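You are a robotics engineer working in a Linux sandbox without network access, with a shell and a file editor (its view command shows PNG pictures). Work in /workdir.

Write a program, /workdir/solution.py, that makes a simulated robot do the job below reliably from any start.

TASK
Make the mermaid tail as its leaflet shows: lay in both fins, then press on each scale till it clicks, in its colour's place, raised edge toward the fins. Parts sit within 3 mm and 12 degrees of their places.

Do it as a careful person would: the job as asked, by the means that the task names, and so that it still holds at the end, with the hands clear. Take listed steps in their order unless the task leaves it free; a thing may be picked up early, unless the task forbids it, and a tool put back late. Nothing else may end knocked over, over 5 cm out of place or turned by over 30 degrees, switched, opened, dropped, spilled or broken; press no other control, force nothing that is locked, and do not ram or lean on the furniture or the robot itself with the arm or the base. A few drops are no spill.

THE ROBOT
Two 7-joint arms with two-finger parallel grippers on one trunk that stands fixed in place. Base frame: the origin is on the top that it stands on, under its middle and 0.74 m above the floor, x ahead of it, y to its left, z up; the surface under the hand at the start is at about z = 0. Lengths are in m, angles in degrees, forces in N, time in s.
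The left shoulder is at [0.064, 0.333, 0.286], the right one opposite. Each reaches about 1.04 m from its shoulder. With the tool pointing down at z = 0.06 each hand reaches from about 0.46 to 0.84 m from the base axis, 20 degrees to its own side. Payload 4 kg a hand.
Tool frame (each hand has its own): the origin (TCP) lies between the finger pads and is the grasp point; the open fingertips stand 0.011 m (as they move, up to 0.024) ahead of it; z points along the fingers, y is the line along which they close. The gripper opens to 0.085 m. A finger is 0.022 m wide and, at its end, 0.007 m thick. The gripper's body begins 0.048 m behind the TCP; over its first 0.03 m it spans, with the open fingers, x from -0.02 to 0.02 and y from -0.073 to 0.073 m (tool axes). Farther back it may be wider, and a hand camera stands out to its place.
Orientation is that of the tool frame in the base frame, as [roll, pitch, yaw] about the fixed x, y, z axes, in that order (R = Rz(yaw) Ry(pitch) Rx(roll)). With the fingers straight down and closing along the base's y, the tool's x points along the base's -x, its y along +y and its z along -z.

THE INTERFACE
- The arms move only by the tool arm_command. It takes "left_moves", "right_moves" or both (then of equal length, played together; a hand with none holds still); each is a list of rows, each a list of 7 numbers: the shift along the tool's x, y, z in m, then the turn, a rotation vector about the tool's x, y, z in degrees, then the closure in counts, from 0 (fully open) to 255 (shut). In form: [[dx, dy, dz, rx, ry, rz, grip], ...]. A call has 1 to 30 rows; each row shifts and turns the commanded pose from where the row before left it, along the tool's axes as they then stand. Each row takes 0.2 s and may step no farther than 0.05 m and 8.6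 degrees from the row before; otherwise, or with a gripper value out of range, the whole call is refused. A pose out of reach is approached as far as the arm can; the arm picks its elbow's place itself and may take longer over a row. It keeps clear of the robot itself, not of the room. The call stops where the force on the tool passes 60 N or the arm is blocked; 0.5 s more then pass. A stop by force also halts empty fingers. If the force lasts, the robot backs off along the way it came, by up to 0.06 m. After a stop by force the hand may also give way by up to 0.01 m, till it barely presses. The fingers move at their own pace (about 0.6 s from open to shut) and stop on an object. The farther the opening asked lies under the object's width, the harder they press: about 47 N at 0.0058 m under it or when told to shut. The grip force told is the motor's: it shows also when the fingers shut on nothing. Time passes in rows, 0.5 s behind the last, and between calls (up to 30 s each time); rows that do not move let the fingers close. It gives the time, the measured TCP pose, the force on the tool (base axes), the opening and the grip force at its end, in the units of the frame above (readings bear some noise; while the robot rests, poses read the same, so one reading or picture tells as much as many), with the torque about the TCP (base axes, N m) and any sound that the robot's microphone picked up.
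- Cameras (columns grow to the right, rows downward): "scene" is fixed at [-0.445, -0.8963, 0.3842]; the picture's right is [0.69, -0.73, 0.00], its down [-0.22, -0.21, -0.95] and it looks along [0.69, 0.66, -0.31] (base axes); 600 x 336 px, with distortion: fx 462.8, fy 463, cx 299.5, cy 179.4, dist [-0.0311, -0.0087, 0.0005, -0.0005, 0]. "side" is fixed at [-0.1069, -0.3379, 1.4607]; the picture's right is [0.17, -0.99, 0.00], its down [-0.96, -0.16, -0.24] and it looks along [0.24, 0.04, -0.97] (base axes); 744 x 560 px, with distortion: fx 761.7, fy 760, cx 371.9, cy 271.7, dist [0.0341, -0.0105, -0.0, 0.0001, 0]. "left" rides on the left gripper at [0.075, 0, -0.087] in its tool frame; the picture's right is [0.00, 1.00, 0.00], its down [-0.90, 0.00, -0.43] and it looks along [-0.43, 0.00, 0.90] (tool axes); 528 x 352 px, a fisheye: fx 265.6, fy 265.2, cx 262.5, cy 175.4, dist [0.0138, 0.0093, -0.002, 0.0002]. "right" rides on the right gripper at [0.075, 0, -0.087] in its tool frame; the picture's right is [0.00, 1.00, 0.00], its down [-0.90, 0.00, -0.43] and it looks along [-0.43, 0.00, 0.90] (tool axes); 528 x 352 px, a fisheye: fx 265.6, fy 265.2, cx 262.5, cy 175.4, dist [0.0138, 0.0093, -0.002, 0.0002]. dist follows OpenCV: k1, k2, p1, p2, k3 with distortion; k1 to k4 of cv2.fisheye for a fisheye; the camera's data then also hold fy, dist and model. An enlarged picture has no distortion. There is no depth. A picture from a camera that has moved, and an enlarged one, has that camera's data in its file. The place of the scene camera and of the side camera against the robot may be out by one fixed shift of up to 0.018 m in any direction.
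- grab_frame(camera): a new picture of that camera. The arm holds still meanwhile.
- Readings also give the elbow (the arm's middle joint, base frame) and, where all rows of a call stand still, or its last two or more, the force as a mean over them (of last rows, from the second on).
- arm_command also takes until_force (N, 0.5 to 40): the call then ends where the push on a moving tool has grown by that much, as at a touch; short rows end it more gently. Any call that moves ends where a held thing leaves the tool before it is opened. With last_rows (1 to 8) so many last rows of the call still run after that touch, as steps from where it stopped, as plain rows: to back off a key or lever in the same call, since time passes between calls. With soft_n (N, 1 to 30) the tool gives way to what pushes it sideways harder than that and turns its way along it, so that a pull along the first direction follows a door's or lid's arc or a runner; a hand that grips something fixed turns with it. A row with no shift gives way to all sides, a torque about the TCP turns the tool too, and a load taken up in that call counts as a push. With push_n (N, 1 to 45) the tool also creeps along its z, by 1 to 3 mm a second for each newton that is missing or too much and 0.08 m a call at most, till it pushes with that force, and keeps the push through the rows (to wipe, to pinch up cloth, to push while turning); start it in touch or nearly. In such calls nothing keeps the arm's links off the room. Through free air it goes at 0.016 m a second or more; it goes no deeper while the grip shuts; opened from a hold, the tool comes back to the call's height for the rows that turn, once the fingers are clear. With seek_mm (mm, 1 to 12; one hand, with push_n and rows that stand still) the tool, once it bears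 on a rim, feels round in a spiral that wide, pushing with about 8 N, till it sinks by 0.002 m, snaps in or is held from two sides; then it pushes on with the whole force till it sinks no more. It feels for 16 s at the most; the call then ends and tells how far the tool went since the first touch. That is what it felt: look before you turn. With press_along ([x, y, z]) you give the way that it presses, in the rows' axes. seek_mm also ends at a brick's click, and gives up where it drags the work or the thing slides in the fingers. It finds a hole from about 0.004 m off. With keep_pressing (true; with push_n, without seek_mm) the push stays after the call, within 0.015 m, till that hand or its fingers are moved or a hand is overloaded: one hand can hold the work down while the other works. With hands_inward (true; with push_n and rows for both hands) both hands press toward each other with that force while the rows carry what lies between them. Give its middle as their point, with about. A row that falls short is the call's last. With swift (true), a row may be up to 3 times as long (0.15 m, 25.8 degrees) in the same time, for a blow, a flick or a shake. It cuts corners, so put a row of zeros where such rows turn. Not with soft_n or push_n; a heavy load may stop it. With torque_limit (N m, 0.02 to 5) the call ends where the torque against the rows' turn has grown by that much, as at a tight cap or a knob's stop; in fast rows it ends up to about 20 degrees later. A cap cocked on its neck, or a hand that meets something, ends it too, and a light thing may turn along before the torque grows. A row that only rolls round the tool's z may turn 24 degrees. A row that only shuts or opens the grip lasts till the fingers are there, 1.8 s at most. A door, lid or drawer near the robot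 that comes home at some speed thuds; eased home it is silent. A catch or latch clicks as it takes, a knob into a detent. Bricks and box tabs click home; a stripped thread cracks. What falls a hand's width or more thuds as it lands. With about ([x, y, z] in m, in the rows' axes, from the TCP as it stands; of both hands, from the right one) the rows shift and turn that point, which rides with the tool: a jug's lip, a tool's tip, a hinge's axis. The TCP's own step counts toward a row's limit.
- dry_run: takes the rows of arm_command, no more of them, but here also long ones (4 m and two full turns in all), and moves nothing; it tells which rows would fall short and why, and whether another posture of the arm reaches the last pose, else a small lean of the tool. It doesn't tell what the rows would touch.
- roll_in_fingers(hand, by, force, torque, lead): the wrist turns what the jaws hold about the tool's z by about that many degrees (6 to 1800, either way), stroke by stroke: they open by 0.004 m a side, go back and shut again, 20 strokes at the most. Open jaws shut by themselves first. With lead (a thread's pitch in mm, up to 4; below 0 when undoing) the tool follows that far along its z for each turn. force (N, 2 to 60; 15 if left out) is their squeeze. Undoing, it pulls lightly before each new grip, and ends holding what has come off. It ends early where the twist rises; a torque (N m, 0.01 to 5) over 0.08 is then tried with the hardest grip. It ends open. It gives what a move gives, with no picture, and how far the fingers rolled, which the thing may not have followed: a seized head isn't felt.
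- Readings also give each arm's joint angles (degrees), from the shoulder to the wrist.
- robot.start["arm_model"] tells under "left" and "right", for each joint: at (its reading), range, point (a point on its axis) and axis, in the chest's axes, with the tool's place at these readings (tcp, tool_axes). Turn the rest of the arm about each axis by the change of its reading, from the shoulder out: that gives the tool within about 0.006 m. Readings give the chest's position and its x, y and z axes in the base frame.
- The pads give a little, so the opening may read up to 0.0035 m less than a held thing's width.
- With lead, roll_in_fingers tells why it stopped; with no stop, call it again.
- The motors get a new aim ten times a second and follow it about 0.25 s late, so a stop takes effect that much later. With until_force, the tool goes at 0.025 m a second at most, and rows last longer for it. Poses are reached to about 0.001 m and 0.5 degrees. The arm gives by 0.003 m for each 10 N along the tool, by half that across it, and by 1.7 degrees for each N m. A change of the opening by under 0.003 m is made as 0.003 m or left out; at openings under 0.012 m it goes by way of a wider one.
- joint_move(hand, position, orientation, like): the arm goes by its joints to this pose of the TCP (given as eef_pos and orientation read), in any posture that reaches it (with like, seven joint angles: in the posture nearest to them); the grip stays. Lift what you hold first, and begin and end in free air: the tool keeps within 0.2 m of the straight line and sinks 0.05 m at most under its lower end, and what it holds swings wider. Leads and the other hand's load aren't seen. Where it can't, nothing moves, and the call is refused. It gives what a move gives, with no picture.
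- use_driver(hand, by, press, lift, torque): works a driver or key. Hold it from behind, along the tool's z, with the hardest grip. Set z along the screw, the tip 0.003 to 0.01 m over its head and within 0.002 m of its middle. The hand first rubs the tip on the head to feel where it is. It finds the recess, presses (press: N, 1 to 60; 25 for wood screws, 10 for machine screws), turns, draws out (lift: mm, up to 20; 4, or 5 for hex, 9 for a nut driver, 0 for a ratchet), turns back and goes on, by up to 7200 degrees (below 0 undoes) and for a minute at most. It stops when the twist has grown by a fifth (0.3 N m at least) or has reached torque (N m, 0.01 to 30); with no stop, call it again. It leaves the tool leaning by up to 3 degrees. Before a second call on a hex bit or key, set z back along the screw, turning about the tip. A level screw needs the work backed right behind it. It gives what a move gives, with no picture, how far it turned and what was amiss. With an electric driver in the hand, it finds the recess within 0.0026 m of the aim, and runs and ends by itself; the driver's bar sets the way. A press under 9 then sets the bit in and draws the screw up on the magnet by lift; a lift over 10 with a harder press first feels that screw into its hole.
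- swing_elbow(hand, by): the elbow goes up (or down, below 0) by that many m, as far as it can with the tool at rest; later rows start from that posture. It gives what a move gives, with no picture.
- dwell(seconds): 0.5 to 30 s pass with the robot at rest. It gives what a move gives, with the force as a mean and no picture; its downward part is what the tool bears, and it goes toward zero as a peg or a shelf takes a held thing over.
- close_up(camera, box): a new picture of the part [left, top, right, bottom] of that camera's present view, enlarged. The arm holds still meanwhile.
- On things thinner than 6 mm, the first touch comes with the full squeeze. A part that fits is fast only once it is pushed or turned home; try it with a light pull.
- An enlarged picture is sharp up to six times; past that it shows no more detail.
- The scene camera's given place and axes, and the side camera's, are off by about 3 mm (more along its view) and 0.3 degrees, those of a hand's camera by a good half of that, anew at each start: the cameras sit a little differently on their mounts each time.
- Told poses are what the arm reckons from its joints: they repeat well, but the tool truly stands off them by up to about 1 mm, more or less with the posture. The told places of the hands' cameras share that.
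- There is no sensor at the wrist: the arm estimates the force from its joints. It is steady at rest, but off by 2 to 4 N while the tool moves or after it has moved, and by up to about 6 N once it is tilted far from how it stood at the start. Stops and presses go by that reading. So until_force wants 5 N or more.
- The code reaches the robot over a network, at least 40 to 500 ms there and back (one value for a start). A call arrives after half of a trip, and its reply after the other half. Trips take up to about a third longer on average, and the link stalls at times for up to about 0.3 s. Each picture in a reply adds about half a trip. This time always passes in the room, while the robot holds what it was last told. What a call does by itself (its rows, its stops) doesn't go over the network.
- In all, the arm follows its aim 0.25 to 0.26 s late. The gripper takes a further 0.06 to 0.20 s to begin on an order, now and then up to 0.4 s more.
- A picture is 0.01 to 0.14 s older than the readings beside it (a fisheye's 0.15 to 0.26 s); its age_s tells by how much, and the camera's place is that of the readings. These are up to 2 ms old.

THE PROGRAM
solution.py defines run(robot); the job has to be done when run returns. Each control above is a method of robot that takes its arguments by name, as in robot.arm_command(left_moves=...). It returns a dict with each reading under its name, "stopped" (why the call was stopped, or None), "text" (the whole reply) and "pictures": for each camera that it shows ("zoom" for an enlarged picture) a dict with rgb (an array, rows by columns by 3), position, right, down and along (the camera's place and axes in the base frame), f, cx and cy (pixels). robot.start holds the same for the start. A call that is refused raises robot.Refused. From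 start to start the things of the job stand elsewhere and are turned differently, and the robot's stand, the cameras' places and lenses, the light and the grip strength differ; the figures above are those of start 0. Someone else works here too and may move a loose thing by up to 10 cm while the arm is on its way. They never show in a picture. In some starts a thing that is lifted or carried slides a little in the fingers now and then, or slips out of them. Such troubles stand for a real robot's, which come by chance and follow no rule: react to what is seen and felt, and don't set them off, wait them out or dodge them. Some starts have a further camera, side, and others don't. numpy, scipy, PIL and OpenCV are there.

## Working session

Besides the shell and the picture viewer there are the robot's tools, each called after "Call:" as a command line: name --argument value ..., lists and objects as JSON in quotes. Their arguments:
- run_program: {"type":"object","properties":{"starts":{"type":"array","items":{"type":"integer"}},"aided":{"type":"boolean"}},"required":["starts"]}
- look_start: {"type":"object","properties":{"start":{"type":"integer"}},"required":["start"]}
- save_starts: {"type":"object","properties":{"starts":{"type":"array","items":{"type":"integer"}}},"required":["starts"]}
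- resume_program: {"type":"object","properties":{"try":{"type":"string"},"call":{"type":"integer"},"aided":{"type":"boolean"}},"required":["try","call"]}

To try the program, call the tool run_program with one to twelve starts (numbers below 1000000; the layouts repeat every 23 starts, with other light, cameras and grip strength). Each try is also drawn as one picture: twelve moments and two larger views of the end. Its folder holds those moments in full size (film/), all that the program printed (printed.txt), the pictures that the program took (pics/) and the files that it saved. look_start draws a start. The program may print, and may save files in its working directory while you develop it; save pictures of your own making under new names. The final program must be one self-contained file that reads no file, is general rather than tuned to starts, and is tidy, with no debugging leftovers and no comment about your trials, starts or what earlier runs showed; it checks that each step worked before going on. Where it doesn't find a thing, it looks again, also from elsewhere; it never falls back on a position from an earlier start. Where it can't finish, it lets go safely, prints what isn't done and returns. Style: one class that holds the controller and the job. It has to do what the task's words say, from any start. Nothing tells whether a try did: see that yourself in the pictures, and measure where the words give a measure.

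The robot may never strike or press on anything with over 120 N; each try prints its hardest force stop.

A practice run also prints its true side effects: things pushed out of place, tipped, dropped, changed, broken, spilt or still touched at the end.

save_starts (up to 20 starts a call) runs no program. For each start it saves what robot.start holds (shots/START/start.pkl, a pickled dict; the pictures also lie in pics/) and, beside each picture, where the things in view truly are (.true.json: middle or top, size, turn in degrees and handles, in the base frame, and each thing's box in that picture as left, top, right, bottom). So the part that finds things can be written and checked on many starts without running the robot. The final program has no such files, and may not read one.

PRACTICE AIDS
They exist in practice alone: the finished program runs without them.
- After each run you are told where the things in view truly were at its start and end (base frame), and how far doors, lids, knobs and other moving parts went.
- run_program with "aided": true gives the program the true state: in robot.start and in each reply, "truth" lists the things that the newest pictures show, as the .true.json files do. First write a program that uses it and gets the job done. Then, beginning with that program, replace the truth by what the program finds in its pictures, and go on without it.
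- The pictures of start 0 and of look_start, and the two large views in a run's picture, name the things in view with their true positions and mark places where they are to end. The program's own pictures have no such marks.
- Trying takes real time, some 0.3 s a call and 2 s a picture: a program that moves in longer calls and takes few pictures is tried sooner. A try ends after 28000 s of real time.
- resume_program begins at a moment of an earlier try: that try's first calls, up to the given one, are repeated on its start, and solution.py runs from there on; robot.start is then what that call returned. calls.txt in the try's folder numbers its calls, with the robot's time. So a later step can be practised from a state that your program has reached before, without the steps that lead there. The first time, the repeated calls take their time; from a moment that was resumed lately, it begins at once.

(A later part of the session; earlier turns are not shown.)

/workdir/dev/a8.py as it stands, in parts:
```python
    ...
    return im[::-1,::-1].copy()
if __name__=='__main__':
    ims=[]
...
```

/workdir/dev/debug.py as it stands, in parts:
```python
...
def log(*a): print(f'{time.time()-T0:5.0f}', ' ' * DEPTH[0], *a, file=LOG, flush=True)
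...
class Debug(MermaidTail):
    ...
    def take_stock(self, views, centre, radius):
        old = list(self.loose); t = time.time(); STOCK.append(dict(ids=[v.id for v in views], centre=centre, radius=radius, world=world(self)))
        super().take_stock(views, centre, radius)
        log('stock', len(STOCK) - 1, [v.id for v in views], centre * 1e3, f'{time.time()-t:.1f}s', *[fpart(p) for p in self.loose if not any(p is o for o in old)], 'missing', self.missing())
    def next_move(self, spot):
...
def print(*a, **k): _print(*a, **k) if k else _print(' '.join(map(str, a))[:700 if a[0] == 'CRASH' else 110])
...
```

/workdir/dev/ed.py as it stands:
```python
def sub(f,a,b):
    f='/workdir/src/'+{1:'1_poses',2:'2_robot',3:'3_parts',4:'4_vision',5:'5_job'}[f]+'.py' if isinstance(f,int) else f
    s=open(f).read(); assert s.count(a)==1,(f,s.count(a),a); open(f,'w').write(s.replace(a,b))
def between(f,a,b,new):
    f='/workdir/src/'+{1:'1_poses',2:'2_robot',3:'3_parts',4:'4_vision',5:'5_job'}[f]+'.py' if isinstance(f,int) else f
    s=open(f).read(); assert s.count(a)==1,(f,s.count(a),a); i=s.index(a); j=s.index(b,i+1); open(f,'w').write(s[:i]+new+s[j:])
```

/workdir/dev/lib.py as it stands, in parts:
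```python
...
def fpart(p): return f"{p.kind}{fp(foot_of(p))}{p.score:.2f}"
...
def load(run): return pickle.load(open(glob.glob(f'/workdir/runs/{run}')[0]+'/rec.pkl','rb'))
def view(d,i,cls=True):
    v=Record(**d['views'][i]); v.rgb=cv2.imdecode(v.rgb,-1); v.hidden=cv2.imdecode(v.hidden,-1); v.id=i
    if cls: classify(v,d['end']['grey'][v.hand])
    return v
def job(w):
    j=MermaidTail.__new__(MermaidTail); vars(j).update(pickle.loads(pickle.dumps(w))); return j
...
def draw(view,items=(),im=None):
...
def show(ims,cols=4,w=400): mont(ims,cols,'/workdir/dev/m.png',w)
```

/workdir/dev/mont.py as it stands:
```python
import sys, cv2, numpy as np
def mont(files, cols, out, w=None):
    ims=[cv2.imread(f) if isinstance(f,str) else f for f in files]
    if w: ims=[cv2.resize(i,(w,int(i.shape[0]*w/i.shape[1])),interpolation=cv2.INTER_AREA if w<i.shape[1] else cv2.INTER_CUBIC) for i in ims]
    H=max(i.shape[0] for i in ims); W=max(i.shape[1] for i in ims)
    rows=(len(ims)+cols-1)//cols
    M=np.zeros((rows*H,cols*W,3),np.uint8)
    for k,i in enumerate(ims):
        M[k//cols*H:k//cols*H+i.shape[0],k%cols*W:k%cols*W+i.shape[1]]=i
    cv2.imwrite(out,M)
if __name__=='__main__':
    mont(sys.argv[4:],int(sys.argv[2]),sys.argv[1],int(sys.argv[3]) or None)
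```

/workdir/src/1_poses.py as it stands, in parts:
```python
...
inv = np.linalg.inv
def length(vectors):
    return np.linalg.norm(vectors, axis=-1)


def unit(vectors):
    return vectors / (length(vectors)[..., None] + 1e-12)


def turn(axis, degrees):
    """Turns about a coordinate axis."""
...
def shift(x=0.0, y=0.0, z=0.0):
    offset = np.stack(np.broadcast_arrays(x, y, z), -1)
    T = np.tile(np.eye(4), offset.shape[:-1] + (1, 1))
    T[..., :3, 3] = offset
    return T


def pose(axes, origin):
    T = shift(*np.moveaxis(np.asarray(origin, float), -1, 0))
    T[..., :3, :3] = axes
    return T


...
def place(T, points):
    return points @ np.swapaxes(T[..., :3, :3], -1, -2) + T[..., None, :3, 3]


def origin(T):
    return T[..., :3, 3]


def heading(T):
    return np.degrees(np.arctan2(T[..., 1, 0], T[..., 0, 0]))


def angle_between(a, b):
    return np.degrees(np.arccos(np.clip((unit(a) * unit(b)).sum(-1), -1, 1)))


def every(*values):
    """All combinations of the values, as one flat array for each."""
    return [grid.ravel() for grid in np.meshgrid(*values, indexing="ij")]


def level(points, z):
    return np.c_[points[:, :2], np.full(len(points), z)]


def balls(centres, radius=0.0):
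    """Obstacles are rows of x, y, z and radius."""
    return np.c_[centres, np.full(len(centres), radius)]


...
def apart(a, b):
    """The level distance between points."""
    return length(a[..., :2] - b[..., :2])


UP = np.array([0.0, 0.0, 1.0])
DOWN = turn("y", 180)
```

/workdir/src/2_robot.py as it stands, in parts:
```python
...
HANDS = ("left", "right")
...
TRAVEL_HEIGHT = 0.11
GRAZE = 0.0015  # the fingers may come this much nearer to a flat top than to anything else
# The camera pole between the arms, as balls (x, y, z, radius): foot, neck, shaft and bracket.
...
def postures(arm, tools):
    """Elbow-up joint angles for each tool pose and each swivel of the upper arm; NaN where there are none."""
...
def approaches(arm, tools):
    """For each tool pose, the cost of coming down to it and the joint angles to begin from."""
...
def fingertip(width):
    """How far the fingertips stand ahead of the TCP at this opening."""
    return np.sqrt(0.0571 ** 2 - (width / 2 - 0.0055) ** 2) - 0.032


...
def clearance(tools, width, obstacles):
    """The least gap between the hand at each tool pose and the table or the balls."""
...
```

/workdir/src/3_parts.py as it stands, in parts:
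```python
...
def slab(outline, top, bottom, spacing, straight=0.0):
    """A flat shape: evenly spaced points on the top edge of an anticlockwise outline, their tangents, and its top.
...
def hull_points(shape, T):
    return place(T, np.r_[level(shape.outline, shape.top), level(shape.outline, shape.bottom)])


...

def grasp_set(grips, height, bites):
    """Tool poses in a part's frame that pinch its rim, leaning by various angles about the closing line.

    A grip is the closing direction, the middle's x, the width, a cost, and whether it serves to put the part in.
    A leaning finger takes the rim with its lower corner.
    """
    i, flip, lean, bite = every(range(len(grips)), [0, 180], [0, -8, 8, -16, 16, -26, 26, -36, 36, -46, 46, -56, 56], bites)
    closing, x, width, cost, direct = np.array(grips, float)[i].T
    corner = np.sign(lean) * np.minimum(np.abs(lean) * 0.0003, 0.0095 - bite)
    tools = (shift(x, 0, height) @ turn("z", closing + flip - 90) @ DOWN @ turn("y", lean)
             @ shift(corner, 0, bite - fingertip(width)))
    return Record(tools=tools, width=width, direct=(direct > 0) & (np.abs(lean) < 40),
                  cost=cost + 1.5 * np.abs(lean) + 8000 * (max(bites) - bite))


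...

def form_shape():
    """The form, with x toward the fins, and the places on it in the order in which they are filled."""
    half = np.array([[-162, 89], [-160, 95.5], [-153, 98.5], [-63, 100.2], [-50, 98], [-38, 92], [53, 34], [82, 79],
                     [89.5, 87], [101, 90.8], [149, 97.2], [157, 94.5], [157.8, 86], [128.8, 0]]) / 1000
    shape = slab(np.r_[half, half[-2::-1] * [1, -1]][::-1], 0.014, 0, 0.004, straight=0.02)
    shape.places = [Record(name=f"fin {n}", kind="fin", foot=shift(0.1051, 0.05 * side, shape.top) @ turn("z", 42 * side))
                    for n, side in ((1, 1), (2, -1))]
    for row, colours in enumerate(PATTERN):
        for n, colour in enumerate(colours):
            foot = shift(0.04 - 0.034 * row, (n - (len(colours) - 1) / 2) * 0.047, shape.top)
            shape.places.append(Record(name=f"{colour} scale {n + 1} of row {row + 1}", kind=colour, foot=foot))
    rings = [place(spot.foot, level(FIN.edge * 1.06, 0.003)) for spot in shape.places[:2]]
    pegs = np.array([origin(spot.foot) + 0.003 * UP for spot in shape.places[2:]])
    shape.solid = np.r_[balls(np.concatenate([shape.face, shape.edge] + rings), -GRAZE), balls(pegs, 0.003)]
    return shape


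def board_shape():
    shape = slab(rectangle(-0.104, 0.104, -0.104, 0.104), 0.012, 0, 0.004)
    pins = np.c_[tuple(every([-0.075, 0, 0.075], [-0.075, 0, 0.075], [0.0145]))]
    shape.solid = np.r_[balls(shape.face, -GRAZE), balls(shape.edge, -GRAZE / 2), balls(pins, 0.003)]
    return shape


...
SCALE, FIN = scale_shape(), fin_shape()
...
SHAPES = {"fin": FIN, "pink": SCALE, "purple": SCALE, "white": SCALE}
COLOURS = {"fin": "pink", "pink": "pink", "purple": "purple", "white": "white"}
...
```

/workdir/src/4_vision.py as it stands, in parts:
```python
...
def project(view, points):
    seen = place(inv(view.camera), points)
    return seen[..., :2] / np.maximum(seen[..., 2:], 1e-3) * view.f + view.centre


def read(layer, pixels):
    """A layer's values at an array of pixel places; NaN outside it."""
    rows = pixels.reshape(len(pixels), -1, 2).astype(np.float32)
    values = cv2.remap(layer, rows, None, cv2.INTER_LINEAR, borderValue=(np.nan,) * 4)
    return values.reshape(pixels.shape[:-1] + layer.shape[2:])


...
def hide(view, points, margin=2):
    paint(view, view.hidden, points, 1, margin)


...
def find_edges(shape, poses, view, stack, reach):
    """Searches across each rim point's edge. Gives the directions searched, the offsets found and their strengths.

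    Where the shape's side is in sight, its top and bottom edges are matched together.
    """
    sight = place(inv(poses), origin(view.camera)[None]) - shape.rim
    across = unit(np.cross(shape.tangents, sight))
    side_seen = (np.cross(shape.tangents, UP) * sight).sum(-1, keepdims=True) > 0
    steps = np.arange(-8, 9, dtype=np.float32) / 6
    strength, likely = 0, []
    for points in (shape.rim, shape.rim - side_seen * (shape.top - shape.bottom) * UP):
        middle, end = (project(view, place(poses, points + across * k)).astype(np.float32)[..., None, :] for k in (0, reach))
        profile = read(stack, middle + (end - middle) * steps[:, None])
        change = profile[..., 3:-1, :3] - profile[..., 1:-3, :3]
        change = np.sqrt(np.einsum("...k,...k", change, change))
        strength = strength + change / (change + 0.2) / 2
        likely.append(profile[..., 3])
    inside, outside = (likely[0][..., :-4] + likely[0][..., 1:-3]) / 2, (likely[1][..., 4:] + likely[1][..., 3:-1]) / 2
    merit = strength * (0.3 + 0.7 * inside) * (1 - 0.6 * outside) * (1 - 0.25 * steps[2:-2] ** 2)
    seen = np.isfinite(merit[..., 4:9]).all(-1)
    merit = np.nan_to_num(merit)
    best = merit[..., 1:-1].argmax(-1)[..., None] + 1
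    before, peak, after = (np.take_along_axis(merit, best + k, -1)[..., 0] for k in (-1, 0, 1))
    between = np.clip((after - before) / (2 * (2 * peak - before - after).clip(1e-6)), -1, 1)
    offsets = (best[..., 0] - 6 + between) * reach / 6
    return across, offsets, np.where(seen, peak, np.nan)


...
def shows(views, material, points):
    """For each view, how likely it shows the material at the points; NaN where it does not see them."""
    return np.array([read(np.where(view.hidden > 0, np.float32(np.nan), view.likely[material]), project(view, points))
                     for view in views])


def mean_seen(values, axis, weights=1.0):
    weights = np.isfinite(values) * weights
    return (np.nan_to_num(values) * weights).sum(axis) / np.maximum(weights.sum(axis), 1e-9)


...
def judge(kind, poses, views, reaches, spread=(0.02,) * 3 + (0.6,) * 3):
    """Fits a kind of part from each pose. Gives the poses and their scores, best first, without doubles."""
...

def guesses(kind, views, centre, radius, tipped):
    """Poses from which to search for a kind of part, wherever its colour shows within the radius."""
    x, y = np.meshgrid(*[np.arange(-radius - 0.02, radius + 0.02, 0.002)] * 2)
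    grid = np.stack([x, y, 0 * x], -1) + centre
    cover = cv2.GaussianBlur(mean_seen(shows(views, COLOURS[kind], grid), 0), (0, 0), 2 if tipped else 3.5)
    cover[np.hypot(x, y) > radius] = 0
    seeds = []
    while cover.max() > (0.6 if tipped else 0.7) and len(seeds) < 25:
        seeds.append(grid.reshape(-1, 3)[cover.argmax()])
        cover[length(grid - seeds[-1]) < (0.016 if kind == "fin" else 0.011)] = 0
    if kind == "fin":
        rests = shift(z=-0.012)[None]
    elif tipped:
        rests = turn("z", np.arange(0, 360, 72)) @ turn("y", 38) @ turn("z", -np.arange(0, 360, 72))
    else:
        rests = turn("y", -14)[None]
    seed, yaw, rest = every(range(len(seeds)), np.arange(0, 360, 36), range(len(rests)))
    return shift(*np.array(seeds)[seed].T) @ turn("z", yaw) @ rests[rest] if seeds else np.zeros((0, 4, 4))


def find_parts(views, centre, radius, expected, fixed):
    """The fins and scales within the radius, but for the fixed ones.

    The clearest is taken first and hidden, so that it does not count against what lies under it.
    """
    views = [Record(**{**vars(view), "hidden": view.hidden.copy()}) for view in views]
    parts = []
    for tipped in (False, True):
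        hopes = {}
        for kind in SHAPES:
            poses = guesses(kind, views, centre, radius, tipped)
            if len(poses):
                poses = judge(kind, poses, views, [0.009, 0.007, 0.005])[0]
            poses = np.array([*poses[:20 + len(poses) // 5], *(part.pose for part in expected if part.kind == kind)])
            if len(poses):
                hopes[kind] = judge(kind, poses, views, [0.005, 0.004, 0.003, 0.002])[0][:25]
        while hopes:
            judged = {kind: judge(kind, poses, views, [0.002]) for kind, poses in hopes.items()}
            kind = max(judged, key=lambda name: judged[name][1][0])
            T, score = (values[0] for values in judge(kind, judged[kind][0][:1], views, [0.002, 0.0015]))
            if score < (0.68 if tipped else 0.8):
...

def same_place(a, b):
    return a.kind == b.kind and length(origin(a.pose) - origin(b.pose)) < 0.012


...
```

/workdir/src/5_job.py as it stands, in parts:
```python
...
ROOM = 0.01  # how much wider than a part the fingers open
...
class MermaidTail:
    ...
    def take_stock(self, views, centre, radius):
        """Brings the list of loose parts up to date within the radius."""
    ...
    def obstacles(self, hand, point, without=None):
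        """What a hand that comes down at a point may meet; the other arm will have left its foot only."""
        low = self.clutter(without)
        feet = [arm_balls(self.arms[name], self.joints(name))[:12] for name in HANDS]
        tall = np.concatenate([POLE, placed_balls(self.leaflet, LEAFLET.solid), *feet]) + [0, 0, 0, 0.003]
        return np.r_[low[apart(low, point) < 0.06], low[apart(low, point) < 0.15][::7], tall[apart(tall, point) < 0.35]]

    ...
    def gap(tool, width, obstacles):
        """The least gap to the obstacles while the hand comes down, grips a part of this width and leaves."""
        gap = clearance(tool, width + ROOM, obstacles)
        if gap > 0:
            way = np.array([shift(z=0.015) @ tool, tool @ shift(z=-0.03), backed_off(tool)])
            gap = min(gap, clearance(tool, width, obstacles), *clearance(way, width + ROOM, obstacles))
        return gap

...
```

View /workdir/dev/m.png

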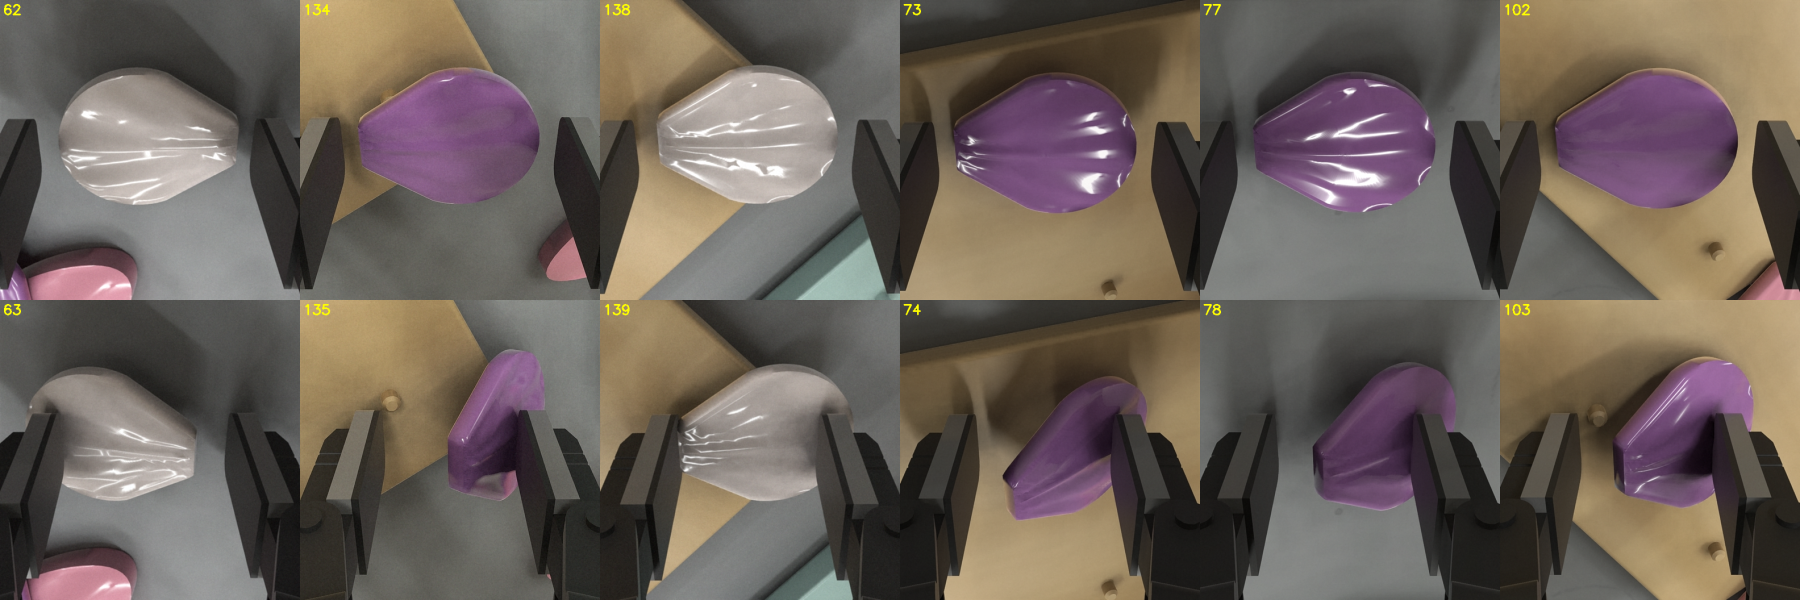

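```bash
cd /workdir && grep -A3 'plan 8 \|plan 12 ' runs/020_start7/log.txt | cut -c1-200; python3 - <<'EOF'
exec(open('/workdir/dev/lib.py').read())
d=load('020_start7'); j=job(d['end'])
ims=[draw(view(d,i,False),j.loose) for i in (274,275,290,291,292,293,294,295)]
show(ims,4,450)
print([ (i,v['hand'],v['point']) for i,v in enumerate(d['views']) if 290<=i<298])
EOF
```

```text
  809  == plan 8 call 372 white scale 1 of row 2 right white[396.7 237.1 12.0 y-42.6 t0.0]1.00 cost 114 direct True closing 0 lean 0 slant 14 0.4s
  820  stock 36 [99, 98] [396.7 237.1  23.1] 0.4s white[396.3 237.8 12.0 y-42.2 t0.0]1.00 purple[461.5 185.6 4.0 y99.1 t38.4]0.99 missing 0
  836  stock 37 [100, 101] [396.7 237.1  23.1] 0.3s purple[461.5 185.6 4.0 y99.3 t37.8]0.99 missing 1
  836  pick FAILED 0.0605
--
 1019  == plan 12 call 476 white scale 1 of row 3 right white[240.2 473.7 0.0 y58.4 t0.0]0.98 cost 261 direct True closing 0 lean 26 slant 29 0.3s
 1039  stock 44 [119, 118] [240.2 473.7  11.1] 0.2s white[240.1 472.5 0.0 y58.7 t0.0]0.99 missing 1
 1058  stock 45 [120, 121] [240.2 473.7  11.1] 0.3s white[195.3 503.3 0.0 y60.9 t0.0]0.99 missing 1
 1058  pick FAILED 0.0605
[(290, 'left', array([0.33, 0.1 , 0.  ])), (291, 'left', array([0.33, 0.32, 0.  ])), (292, 'left', array([0.33, 0.54, 0.  ])), (293, 'left', array([0.33, 0.74, 0.  ])), (294, 'right', array([ 0.33, -0.1 ,  0.  ])), (295, 'right', array([ 0.33, -0.32,  0.  ])), (296, 'right', array([ 0.33, -0.54,  0.  ])), (297, 'right', array([ 0.33, -0.74,  0.  ]))]
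```

View /workdir/dev/m.png

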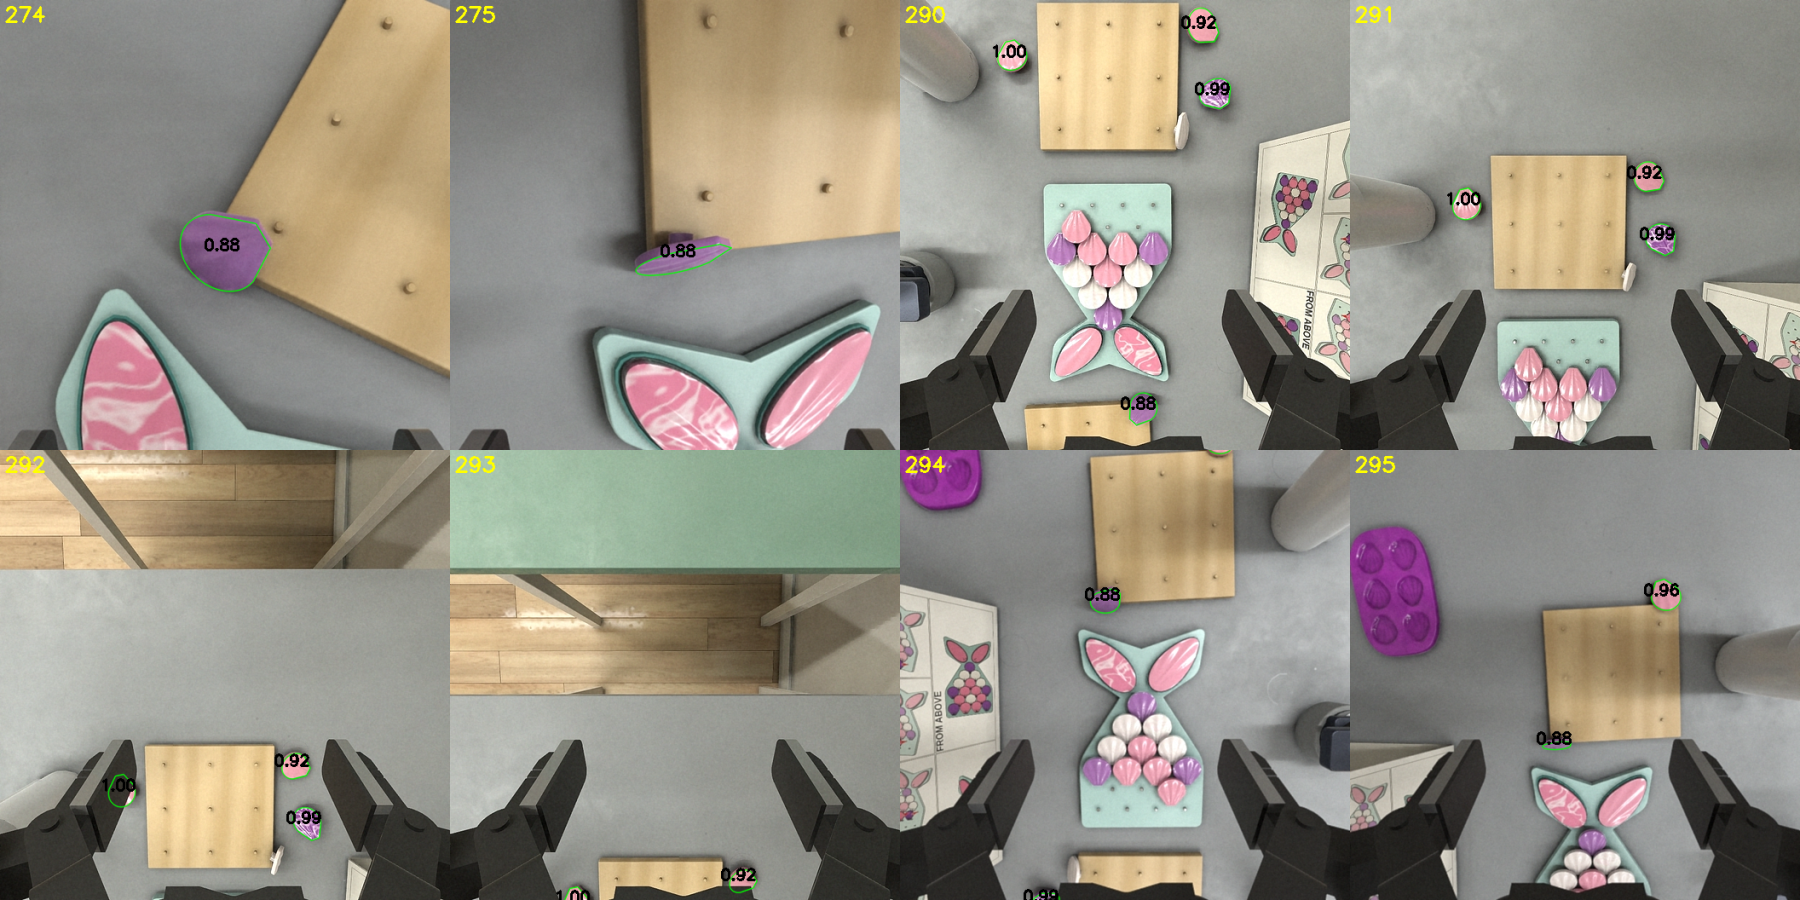

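```bash
cd /workdir && python3 - <<'EOF'
exec(open('/workdir/dev/lib.py').read())
d=load('020_start10'); j=job(d['worlds'][23][2]); part=[p for p in j.loose if p.kind=='pink'][0]; print(fpart(part), origin(part.pose)*1e3, part.pose[:3,2])
G=SCALE.grasps; tools=part.pose@G.tools
for hand in HANDS:
    c,q=approaches(j.arms[hand],tools); ob=j.obstacles(hand,origin(part.pose),part)
    ok=np.flatnonzero(np.isfinite(c)); g=np.array([j.gap(tools[i],G.width[i],ob) for i in ok])
    print(hand,len(ok))
    for k in np.argsort(-g)[:6]:
        i=ok[k]; print('  ',f"c{heading(G.tools[i]@turn('z',90)):.0f} lean {angle_between(G.tools[i][:3,2],-UP):.0f} slant {angle_between(tools[i][:3,2],-UP):.0f} cost {c[i]:.0f} gap {g[k]*1e3:.1f} table {clearance(tools[i],G.width[i]+ROOM,ob[:0])*1e3:.1f} low {clearance(tools[i],G.width[i]+ROOM,ob[ob[:,3]<0.01])*1e3:.1f} tall {clearance(tools[i],G.width[i]+ROOM,ob[ob[:,3]>0.01])*1e3:.1f}")
    g=np.array([j.gap(tools[i],G.width[i],ob) for i in range(len(tools))])
    for i in np.argsort(-g)[:4]:
        print('  any',f"c{heading(G.tools[i]@turn('z',90)):.0f} lean {angle_between(G.tools[i][:3,2],-UP):.0f} slant {angle_between(tools[i][:3,2],-UP):.0f} cost {c[i]:.0f} gap {g[i]*1e3:.1f}",postures(j.arms[hand],tools[i])[0])
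print(j.arms['right'].range.T, j.arms['right'].hand)
EOF
```

```text
pink[190.0 -402.3 3.6 y100.2 t37.5]0.97 [ 185.24 -397.48   12.44] [-0.38  0.22  0.9 ]
left 164
   c180 lean 36 slant 26 cost 6 gap 0.7 table 1.0 low 1.0 tall 1.0
   c180 lean 46 slant 33 cost 13 gap 0.3 table 0.4 low 0.4 tall 0.4
   c0 lean 56 slant 42 cost 22 gap -0.0 table -0.0 low -0.0 tall -0.0
   c180 lean 56 slant 42 cost 22 gap -0.0 table -0.0 low -0.0 tall -0.0
   c180 lean 26 slant 21 cost 1 gap -0.1 table -0.1 low -0.1 tall -0.1
   c180 lean 26 slant 21 cost 1 gap -0.6 table 1.5 low 1.5 tall -0.6
  any c-75 lean 46 slant 25 cost inf gap 3.0 [nan nan  0. nan nan nan nan]
  any c105 lean 46 slant 25 cost inf gap 3.0 [nan nan  0. nan nan nan nan]
  any c105 lean 36 slant 17 cost inf gap 2.9 [nan nan  0. nan nan nan nan]
  any c-75 lean 56 slant 34 cost inf gap 2.8 [nan nan  0. nan nan nan nan]
right 24
   c-75 lean 56 slant 34 cost 29 gap 2.8 table 4.3 low 4.3 tall 4.3
   c105 lean 56 slant 34 cost 22 gap 2.8 table 4.3 low 4.3 tall 4.3
   c-75 lean 56 slant 34 cost 29 gap 1.3 table 2.2 low 2.2 tall 2.2
   c105 lean 56 slant 34 cost 22 gap 1.3 table 2.2 low 2.2 tall 2.2
   c-90 lean 56 slant 39 cost 30 gap 1.0 table 1.0 low 1.0 tall 1.0
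   c90 lean 56 slant 39 cost 28 gap 1.0 table 1.0 low 1.0 tall 1.0
  any c-75 lean 46 slant 25 cost inf gap 3.0 [ -54.08   35.69    0.    144.46  -25.93   24.95 -152.  ]
  any c105 lean 46 slant 25 cost inf gap 3.0 [-54.08  35.69   0.   144.46 -25.93  24.95  28.  ]
  any c105 lean 36 slant 17 cost inf gap 2.9 [-54.97  32.36   0.   154.19 -60.51  12.66  63.07]
  any c-75 lean 56 slant 34 cost 29 gap 2.8 [ -53.14   41.27    0.    135.29  -16.98   37.51 -161.18]
[[-175. -126. -175.    2. -175. -117. -175.]
 [ 175.  126.  175.  145.  175.  117.  175.]] 0.3095004142937481
```

```bash
cd /workdir && cp -r src src_020 && cd dev && python3 - <<'EOF'
from ed import *
# ---- robot: grazing only from above
sub(2,'GRAZE = 0.0015  # the fingers may come this much nearer to a flat top than to anything else','GRAZE = 0.0025  # the fingers may brush a flat top, so it counts as this much lower')
sub(3,'''balls(np.concatenate([shape.face, shape.edge] + rings), -GRAZE)''','''balls(np.concatenate([shape.face, shape.edge] + rings) - GRAZE * UP)''')
sub(3,'''np.r_[balls(shape.face, -GRAZE), balls(shape.edge, -GRAZE / 2), balls(pins, 0.003)]''','''np.r_[balls(np.r_[shape.face, shape.edge] - GRAZE * UP), balls(pins, 0.003)]''')
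between(3,'def grasp_set(','def form_shape','''def grasp_set(grips, height, bites, sides):
    """Tool poses in a part's frame that pinch its rim, leaning by various angles about the closing line.

    A grip is the closing direction, the middle's x, the width, a cost, and whether it serves to put the part in.
    A bite is how far the fingertips reach past the rim's middle; from a shallow one the rim may slip.
    A leaning finger takes the rim with its lower corner. A side is 0 for the top and 180 for the underside.
    """
    leans = [0, -8, 8, -16, 16, -26, 26, -36, 36, -46, 46, -56, 56]
    side, i, flip, lean, bite = every(sides, range(len(grips)), [0, 180], leans, bites)
    closing, x, width, cost, direct = np.array(grips, float)[i].T
    corner = np.minimum(np.abs(lean) * 0.0003, 0.0095 - bite)
    depth = bite + (0.011 - corner) * np.sin(np.radians(np.abs(lean))) / 2
    tools = (turn("x", side) @ shift(x, 0, height) @ turn("z", closing + flip - 90) @ DOWN @ turn("y", lean)
             @ shift(corner * np.sign(lean), 0, bite - fingertip(width)))
    return Record(tools=tools, width=width, direct=(direct > 0) & (np.abs(lean) < 40) & (side == 0),
                  cost=cost + 1.5 * np.abs(lean) + 60000 * np.maximum(max(bites) - depth, 0))


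def tilt(degrees, toward):
    return turn("z", toward) @ turn("y", degrees) @ turn("z", -toward)


def scale_shape():
    """A scale's plate, with x toward its round, raised edge; the hub stands under it."""
    arc = np.radians(np.linspace(-115, 115, 60))
    disc = np.c_[0.003 + 0.022 * np.cos(arc), 0.022 * np.sin(arc)]
    shape = slab(np.r_[disc, [[-0.02495, 0.0069], [-0.02495, -0.0069]]], 0.0025, -0.0025, 0.0037)
    shape.rest = shift(z=0.0111) @ turn("y", -14)
    shape.seated, shape.perched = 0.0014, 0.0055  # how far above its place it rests around the peg, and on top of it
    hub = place(inv(shape.rest), level(disc[::6] * 0.25, 0))
    shape.solid = balls(np.r_[shape.face + 0.001 * UP, shape.edge, shape.edge - 0.005 * UP, hub])
    sideways = [(closing, 0.003, 0.0435, 30 + abs(closing - 90), False) for closing in range(60, 121, 15)]
    shape.grasps = grasp_set([(0, 0, 0.05, 0, True)] + sideways, 0, [0.002, 0.003, 0.0042], [0, 180])
    # Ways to put it down, each with its cost. Let go on its rim, it falls over on to its hub.
    shape.stances = [(0, shape.rest), (60, shift(z=0.002) @ shape.rest)]
    for cost, degrees, lift in ((300, 30, 0), (400, 66, 0), (420, 66, 0.006), (440, 72, 0), (460, 72, 0.006)):
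        shape.stances += [(cost, shift(z=lift - place(T, shape.solid[:, :3])[:, 2].min()) @ T)
                          for T in tilt(degrees, np.arange(0, 360, 90))]
    shape.stances.append((900, shift(z=0.0056) @ turn("x", 180)))
    return shape


def fin_shape():
    """A fin, with x toward its pointed end."""
    arc = np.radians(np.arange(0, 360, 3))
    shape = slab(np.c_[0.0497 * np.cos(arc), 0.023 * np.sin(arc) * (1 - 0.24 * np.cos(arc))], 0.009, 0, 0.0043)
    shape.rest = np.eye(4)
    shape.seated, shape.perched = 0.0002, 0.003  # how far above its place it rests within the ring, and on top of it
    shape.solid = balls(np.r_[shape.face + 0.002 * UP, shape.edge])
    grips = [(90, -0.01, 0.047, 0, True), (90, -0.02, 0.046, 40, True), (90, 0.002, 0.046, 40, True)]
    shape.grasps = grasp_set(grips, 0.006, [0.002], [0])
    shape.stances = [(0, shape.rest), (60, shift(z=0.005))]
    return shape


''')
# ---- vision
between(4,'    sight = place(inv(poses), origin(view.camera)[None]) - shape.rim','        middle, end =','''    eye = place(inv(poses), origin(view.camera)[None])
    facing, thickness = np.sign(eye[..., 2:]), (shape.top - shape.bottom) * UP
    rim = shape.rim - (facing < 0) * thickness
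    across = facing * unit(np.cross(shape.tangents, eye - rim))
    side_seen = (np.cross(shape.tangents, UP) * (eye - rim)).sum(-1, keepdims=True) > 0
    steps = np.arange(-8, 9, dtype=np.float32) / 6
    strength, likely = 0, []
    for points in (rim, rim - facing * side_seen * thickness):
''')
between(4,'def guesses(','def same_place','''def guesses(kind, views, centre, radius, tipped):
    """Poses from which to search for a kind of part, tipped by so much, wherever its colour shows within the radius."""
    blur, least = {0: (3.5, 0.7), 38: (2, 0.6), 75: (1.5, 0.5)}[tipped]
    x, y = np.meshgrid(*[np.arange(-radius - 0.02, radius + 0.02, 0.002)] * 2)
    grid = np.stack([x, y, 0 * x], -1) + centre + 0.008 * (tipped > 45) * UP
    cover = cv2.GaussianBlur(mean_seen(shows(views, COLOURS[kind], grid), 0), (0, 0), blur)
    cover[np.hypot(x, y) > radius] = 0
    seeds = []
    while cover.max() > least and len(seeds) < 25:
        seeds.append(grid.reshape(-1, 3)[cover.argmax()])
        cover[length(grid - seeds[-1]) < (0.016 if kind == "fin" else 0.011)] = 0
    if kind == "fin":
        rests = shift(z=-0.012)[None]
    else:
        rests = tilt(tipped, np.arange(0, 360, 72)) if tipped else turn("y", -14)[None]
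    seed, yaw, rest = every(range(len(seeds)), np.arange(0, 360, 36), range(len(rests)))
    return shift(*np.array(seeds)[seed].T) @ turn("z", yaw) @ rests[rest] if seeds else np.zeros((0, 4, 4))


def hole_contrast(T, views):
    """How much darker than the ring around it the hole in a scale's hub looks, if it lay at this pose."""
    foot, circle = T @ inv(SCALE.rest), turn("z", np.arange(0, 360, 45))[:, :3, 0]
    centres = foot @ shift(*every(*[np.linspace(-0.002, 0.002, 7)] * 2))
    contrasts = []
    for view in views:
        if angle_between(origin(view.camera) - origin(foot), -foot[:3, 2]) < 65:
            hole, ring = (read(view.contrast[..., 0], project(view, place(centres, circle * r))) for r in (0.001, 0.004))
            contrasts.append(np.nan_to_num(1 - hole.mean(1) / (ring.min(1) + 0.01)).max())
    return np.mean(contrasts or 0)


def right_way_up(T, views):
    """A scale's outline is the same from both sides; its hub tells them apart."""
    upright, inverted = sorted([T, T @ turn("x", 180)], key=lambda option: -option[2, 2])
    sunk = (upright @ inv(SCALE.rest))[2, 3] < -0.003
    return inverted if sunk or hole_contrast(inverted, views) > 0.17 else upright


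def find_parts(views, centre, radius, expected, fixed):
    """The fins and scales within the radius, but for the fixed ones.

    The clearest is taken first and hidden, so that it does not count against what lies under it.
    """
    views = [Record(**{**vars(view), "hidden": view.hidden.copy()}) for view in views]
    parts = []
    for tipped, least in ((0, 0.8), (38, 0.68), (75, 0.75)):
        hopes = {}
        for kind in SHAPES:
            poses = guesses(kind, views, centre, radius, tipped)
            if len(poses):
                poses = judge(kind, poses, views, [0.009, 0.007, 0.005])[0]
            poses = np.array([*poses[:20 + len(poses) // 5], *(part.pose for part in expected if part.kind == kind)])
            if len(poses):
                hopes[kind] = judge(kind, poses, views, [0.005, 0.004, 0.003, 0.002])[0][:25]
        while hopes:
            judged = {kind: judge(kind, poses, views, [0.002]) for kind, poses in hopes.items()}
            kind = max(judged, key=lambda name: judged[name][1][0])
            T, score = (values[0] for values in judge(kind, judged[kind][0][:1], views, [0.002, 0.0015]))
            if score < least:
                break
            parts.append(Record(kind=kind, pose=T if kind == "fin" else right_way_up(T, views), score=score))
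            for view in views:
                hide(view, hull_points(SHAPES[kind], T))
            hopes = {kind: poses[scores > 0.3] for kind, (poses, scores) in judged.items() if scores[0] > 0.3}
        for view in views:
            for part in fixed:
                hide(view, hull_points(SHAPES[part.kind], part.pose))
    return [part for part in parts if part.pose[2, 3] < 0.065 and (part.kind != "fin" or part.pose[2, 2] > 0.2)
            and not any(same_place(part, other) for other in fixed)]


''')
EOF
cat > a9.py <<'EOF'
exec(open('/workdir/dev/lib.py').read())
# replay stocks: compare with the logged result
import re
def replay(r,ks=None,quiet=False):
    d=load(r); L=[l for l in open(f'/workdir/runs/{r}/log.txt') if ' stock ' in l]; out=[]
    for k in (ks or range(len(d['stock']))):
        s=d['stock'][k]; j=job(s['world']); vs=[view(d,i) for i in s['ids']]; old=list(j.loose); t=time.time()
        j.take_stock(vs,s['centre'],s['radius']); new=[p for p in j.loose if not any(p is o for o in old)]
        hc=[hole_contrast(sorted([p.pose,p.pose@turn('x',180)],key=lambda T:T[2,2])[0],vs) for p in new if p.kind!='fin']
        n=len(re.findall(r'\]0\.\d\d|\]1\.00',L[k]))
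        if not quiet or n!=len(new) or max(hc,default=0)>0.1 or any(p.pose[2,2]<0.5 for p in new): print(r,k,f'{time.time()-t:.1f}s',n,*map(fpart,new),np.array(hc))
        out+=hc
    return out
if __name__=='__main__':
    if sys.argv[1]=='q':
        for r in sys.argv[2:]: h=replay(r,None,True); print(r,len(h),np.percentile(h,[50,90,100]))
    else: replay(sys.argv[1],[int(a) for a in sys.argv[2:]])
EOF
python3 a9.py 020_start8 42 43 44 50; python3 a9.py 020_start7 37 90 98
```

```text
020_start8 42 0.5s 1 pink[458.5 -21.9 16.2 y-61.6 t166.0]0.98 [0.67]
020_start8 43 0.7s 1 pink[313.4 19.0 35.8 y-87.7 t157.7]0.90 [0.68]
020_start8 44 0.9s 1 pink[313.3 18.9 35.6 y-87.3 t158.4]0.91 [0.67]
020_start8 50 0.9s 1 pink[313.8 18.8 35.0 y-87.2 t158.4]0.91 [0.67]
020_start7 37 0.6s 1 purple[461.5 185.6 4.0 y99.3 t37.8]0.99 [0.01]
020_start7 90 0.3s 1 purple[357.2 -216.9 18.2 y14.7 t71.7]0.89 [-0.02]
020_start7 98 0.7s 1 purple[357.4 -216.2 18.2 y16.2 t72.8]0.99 [-0.]
```

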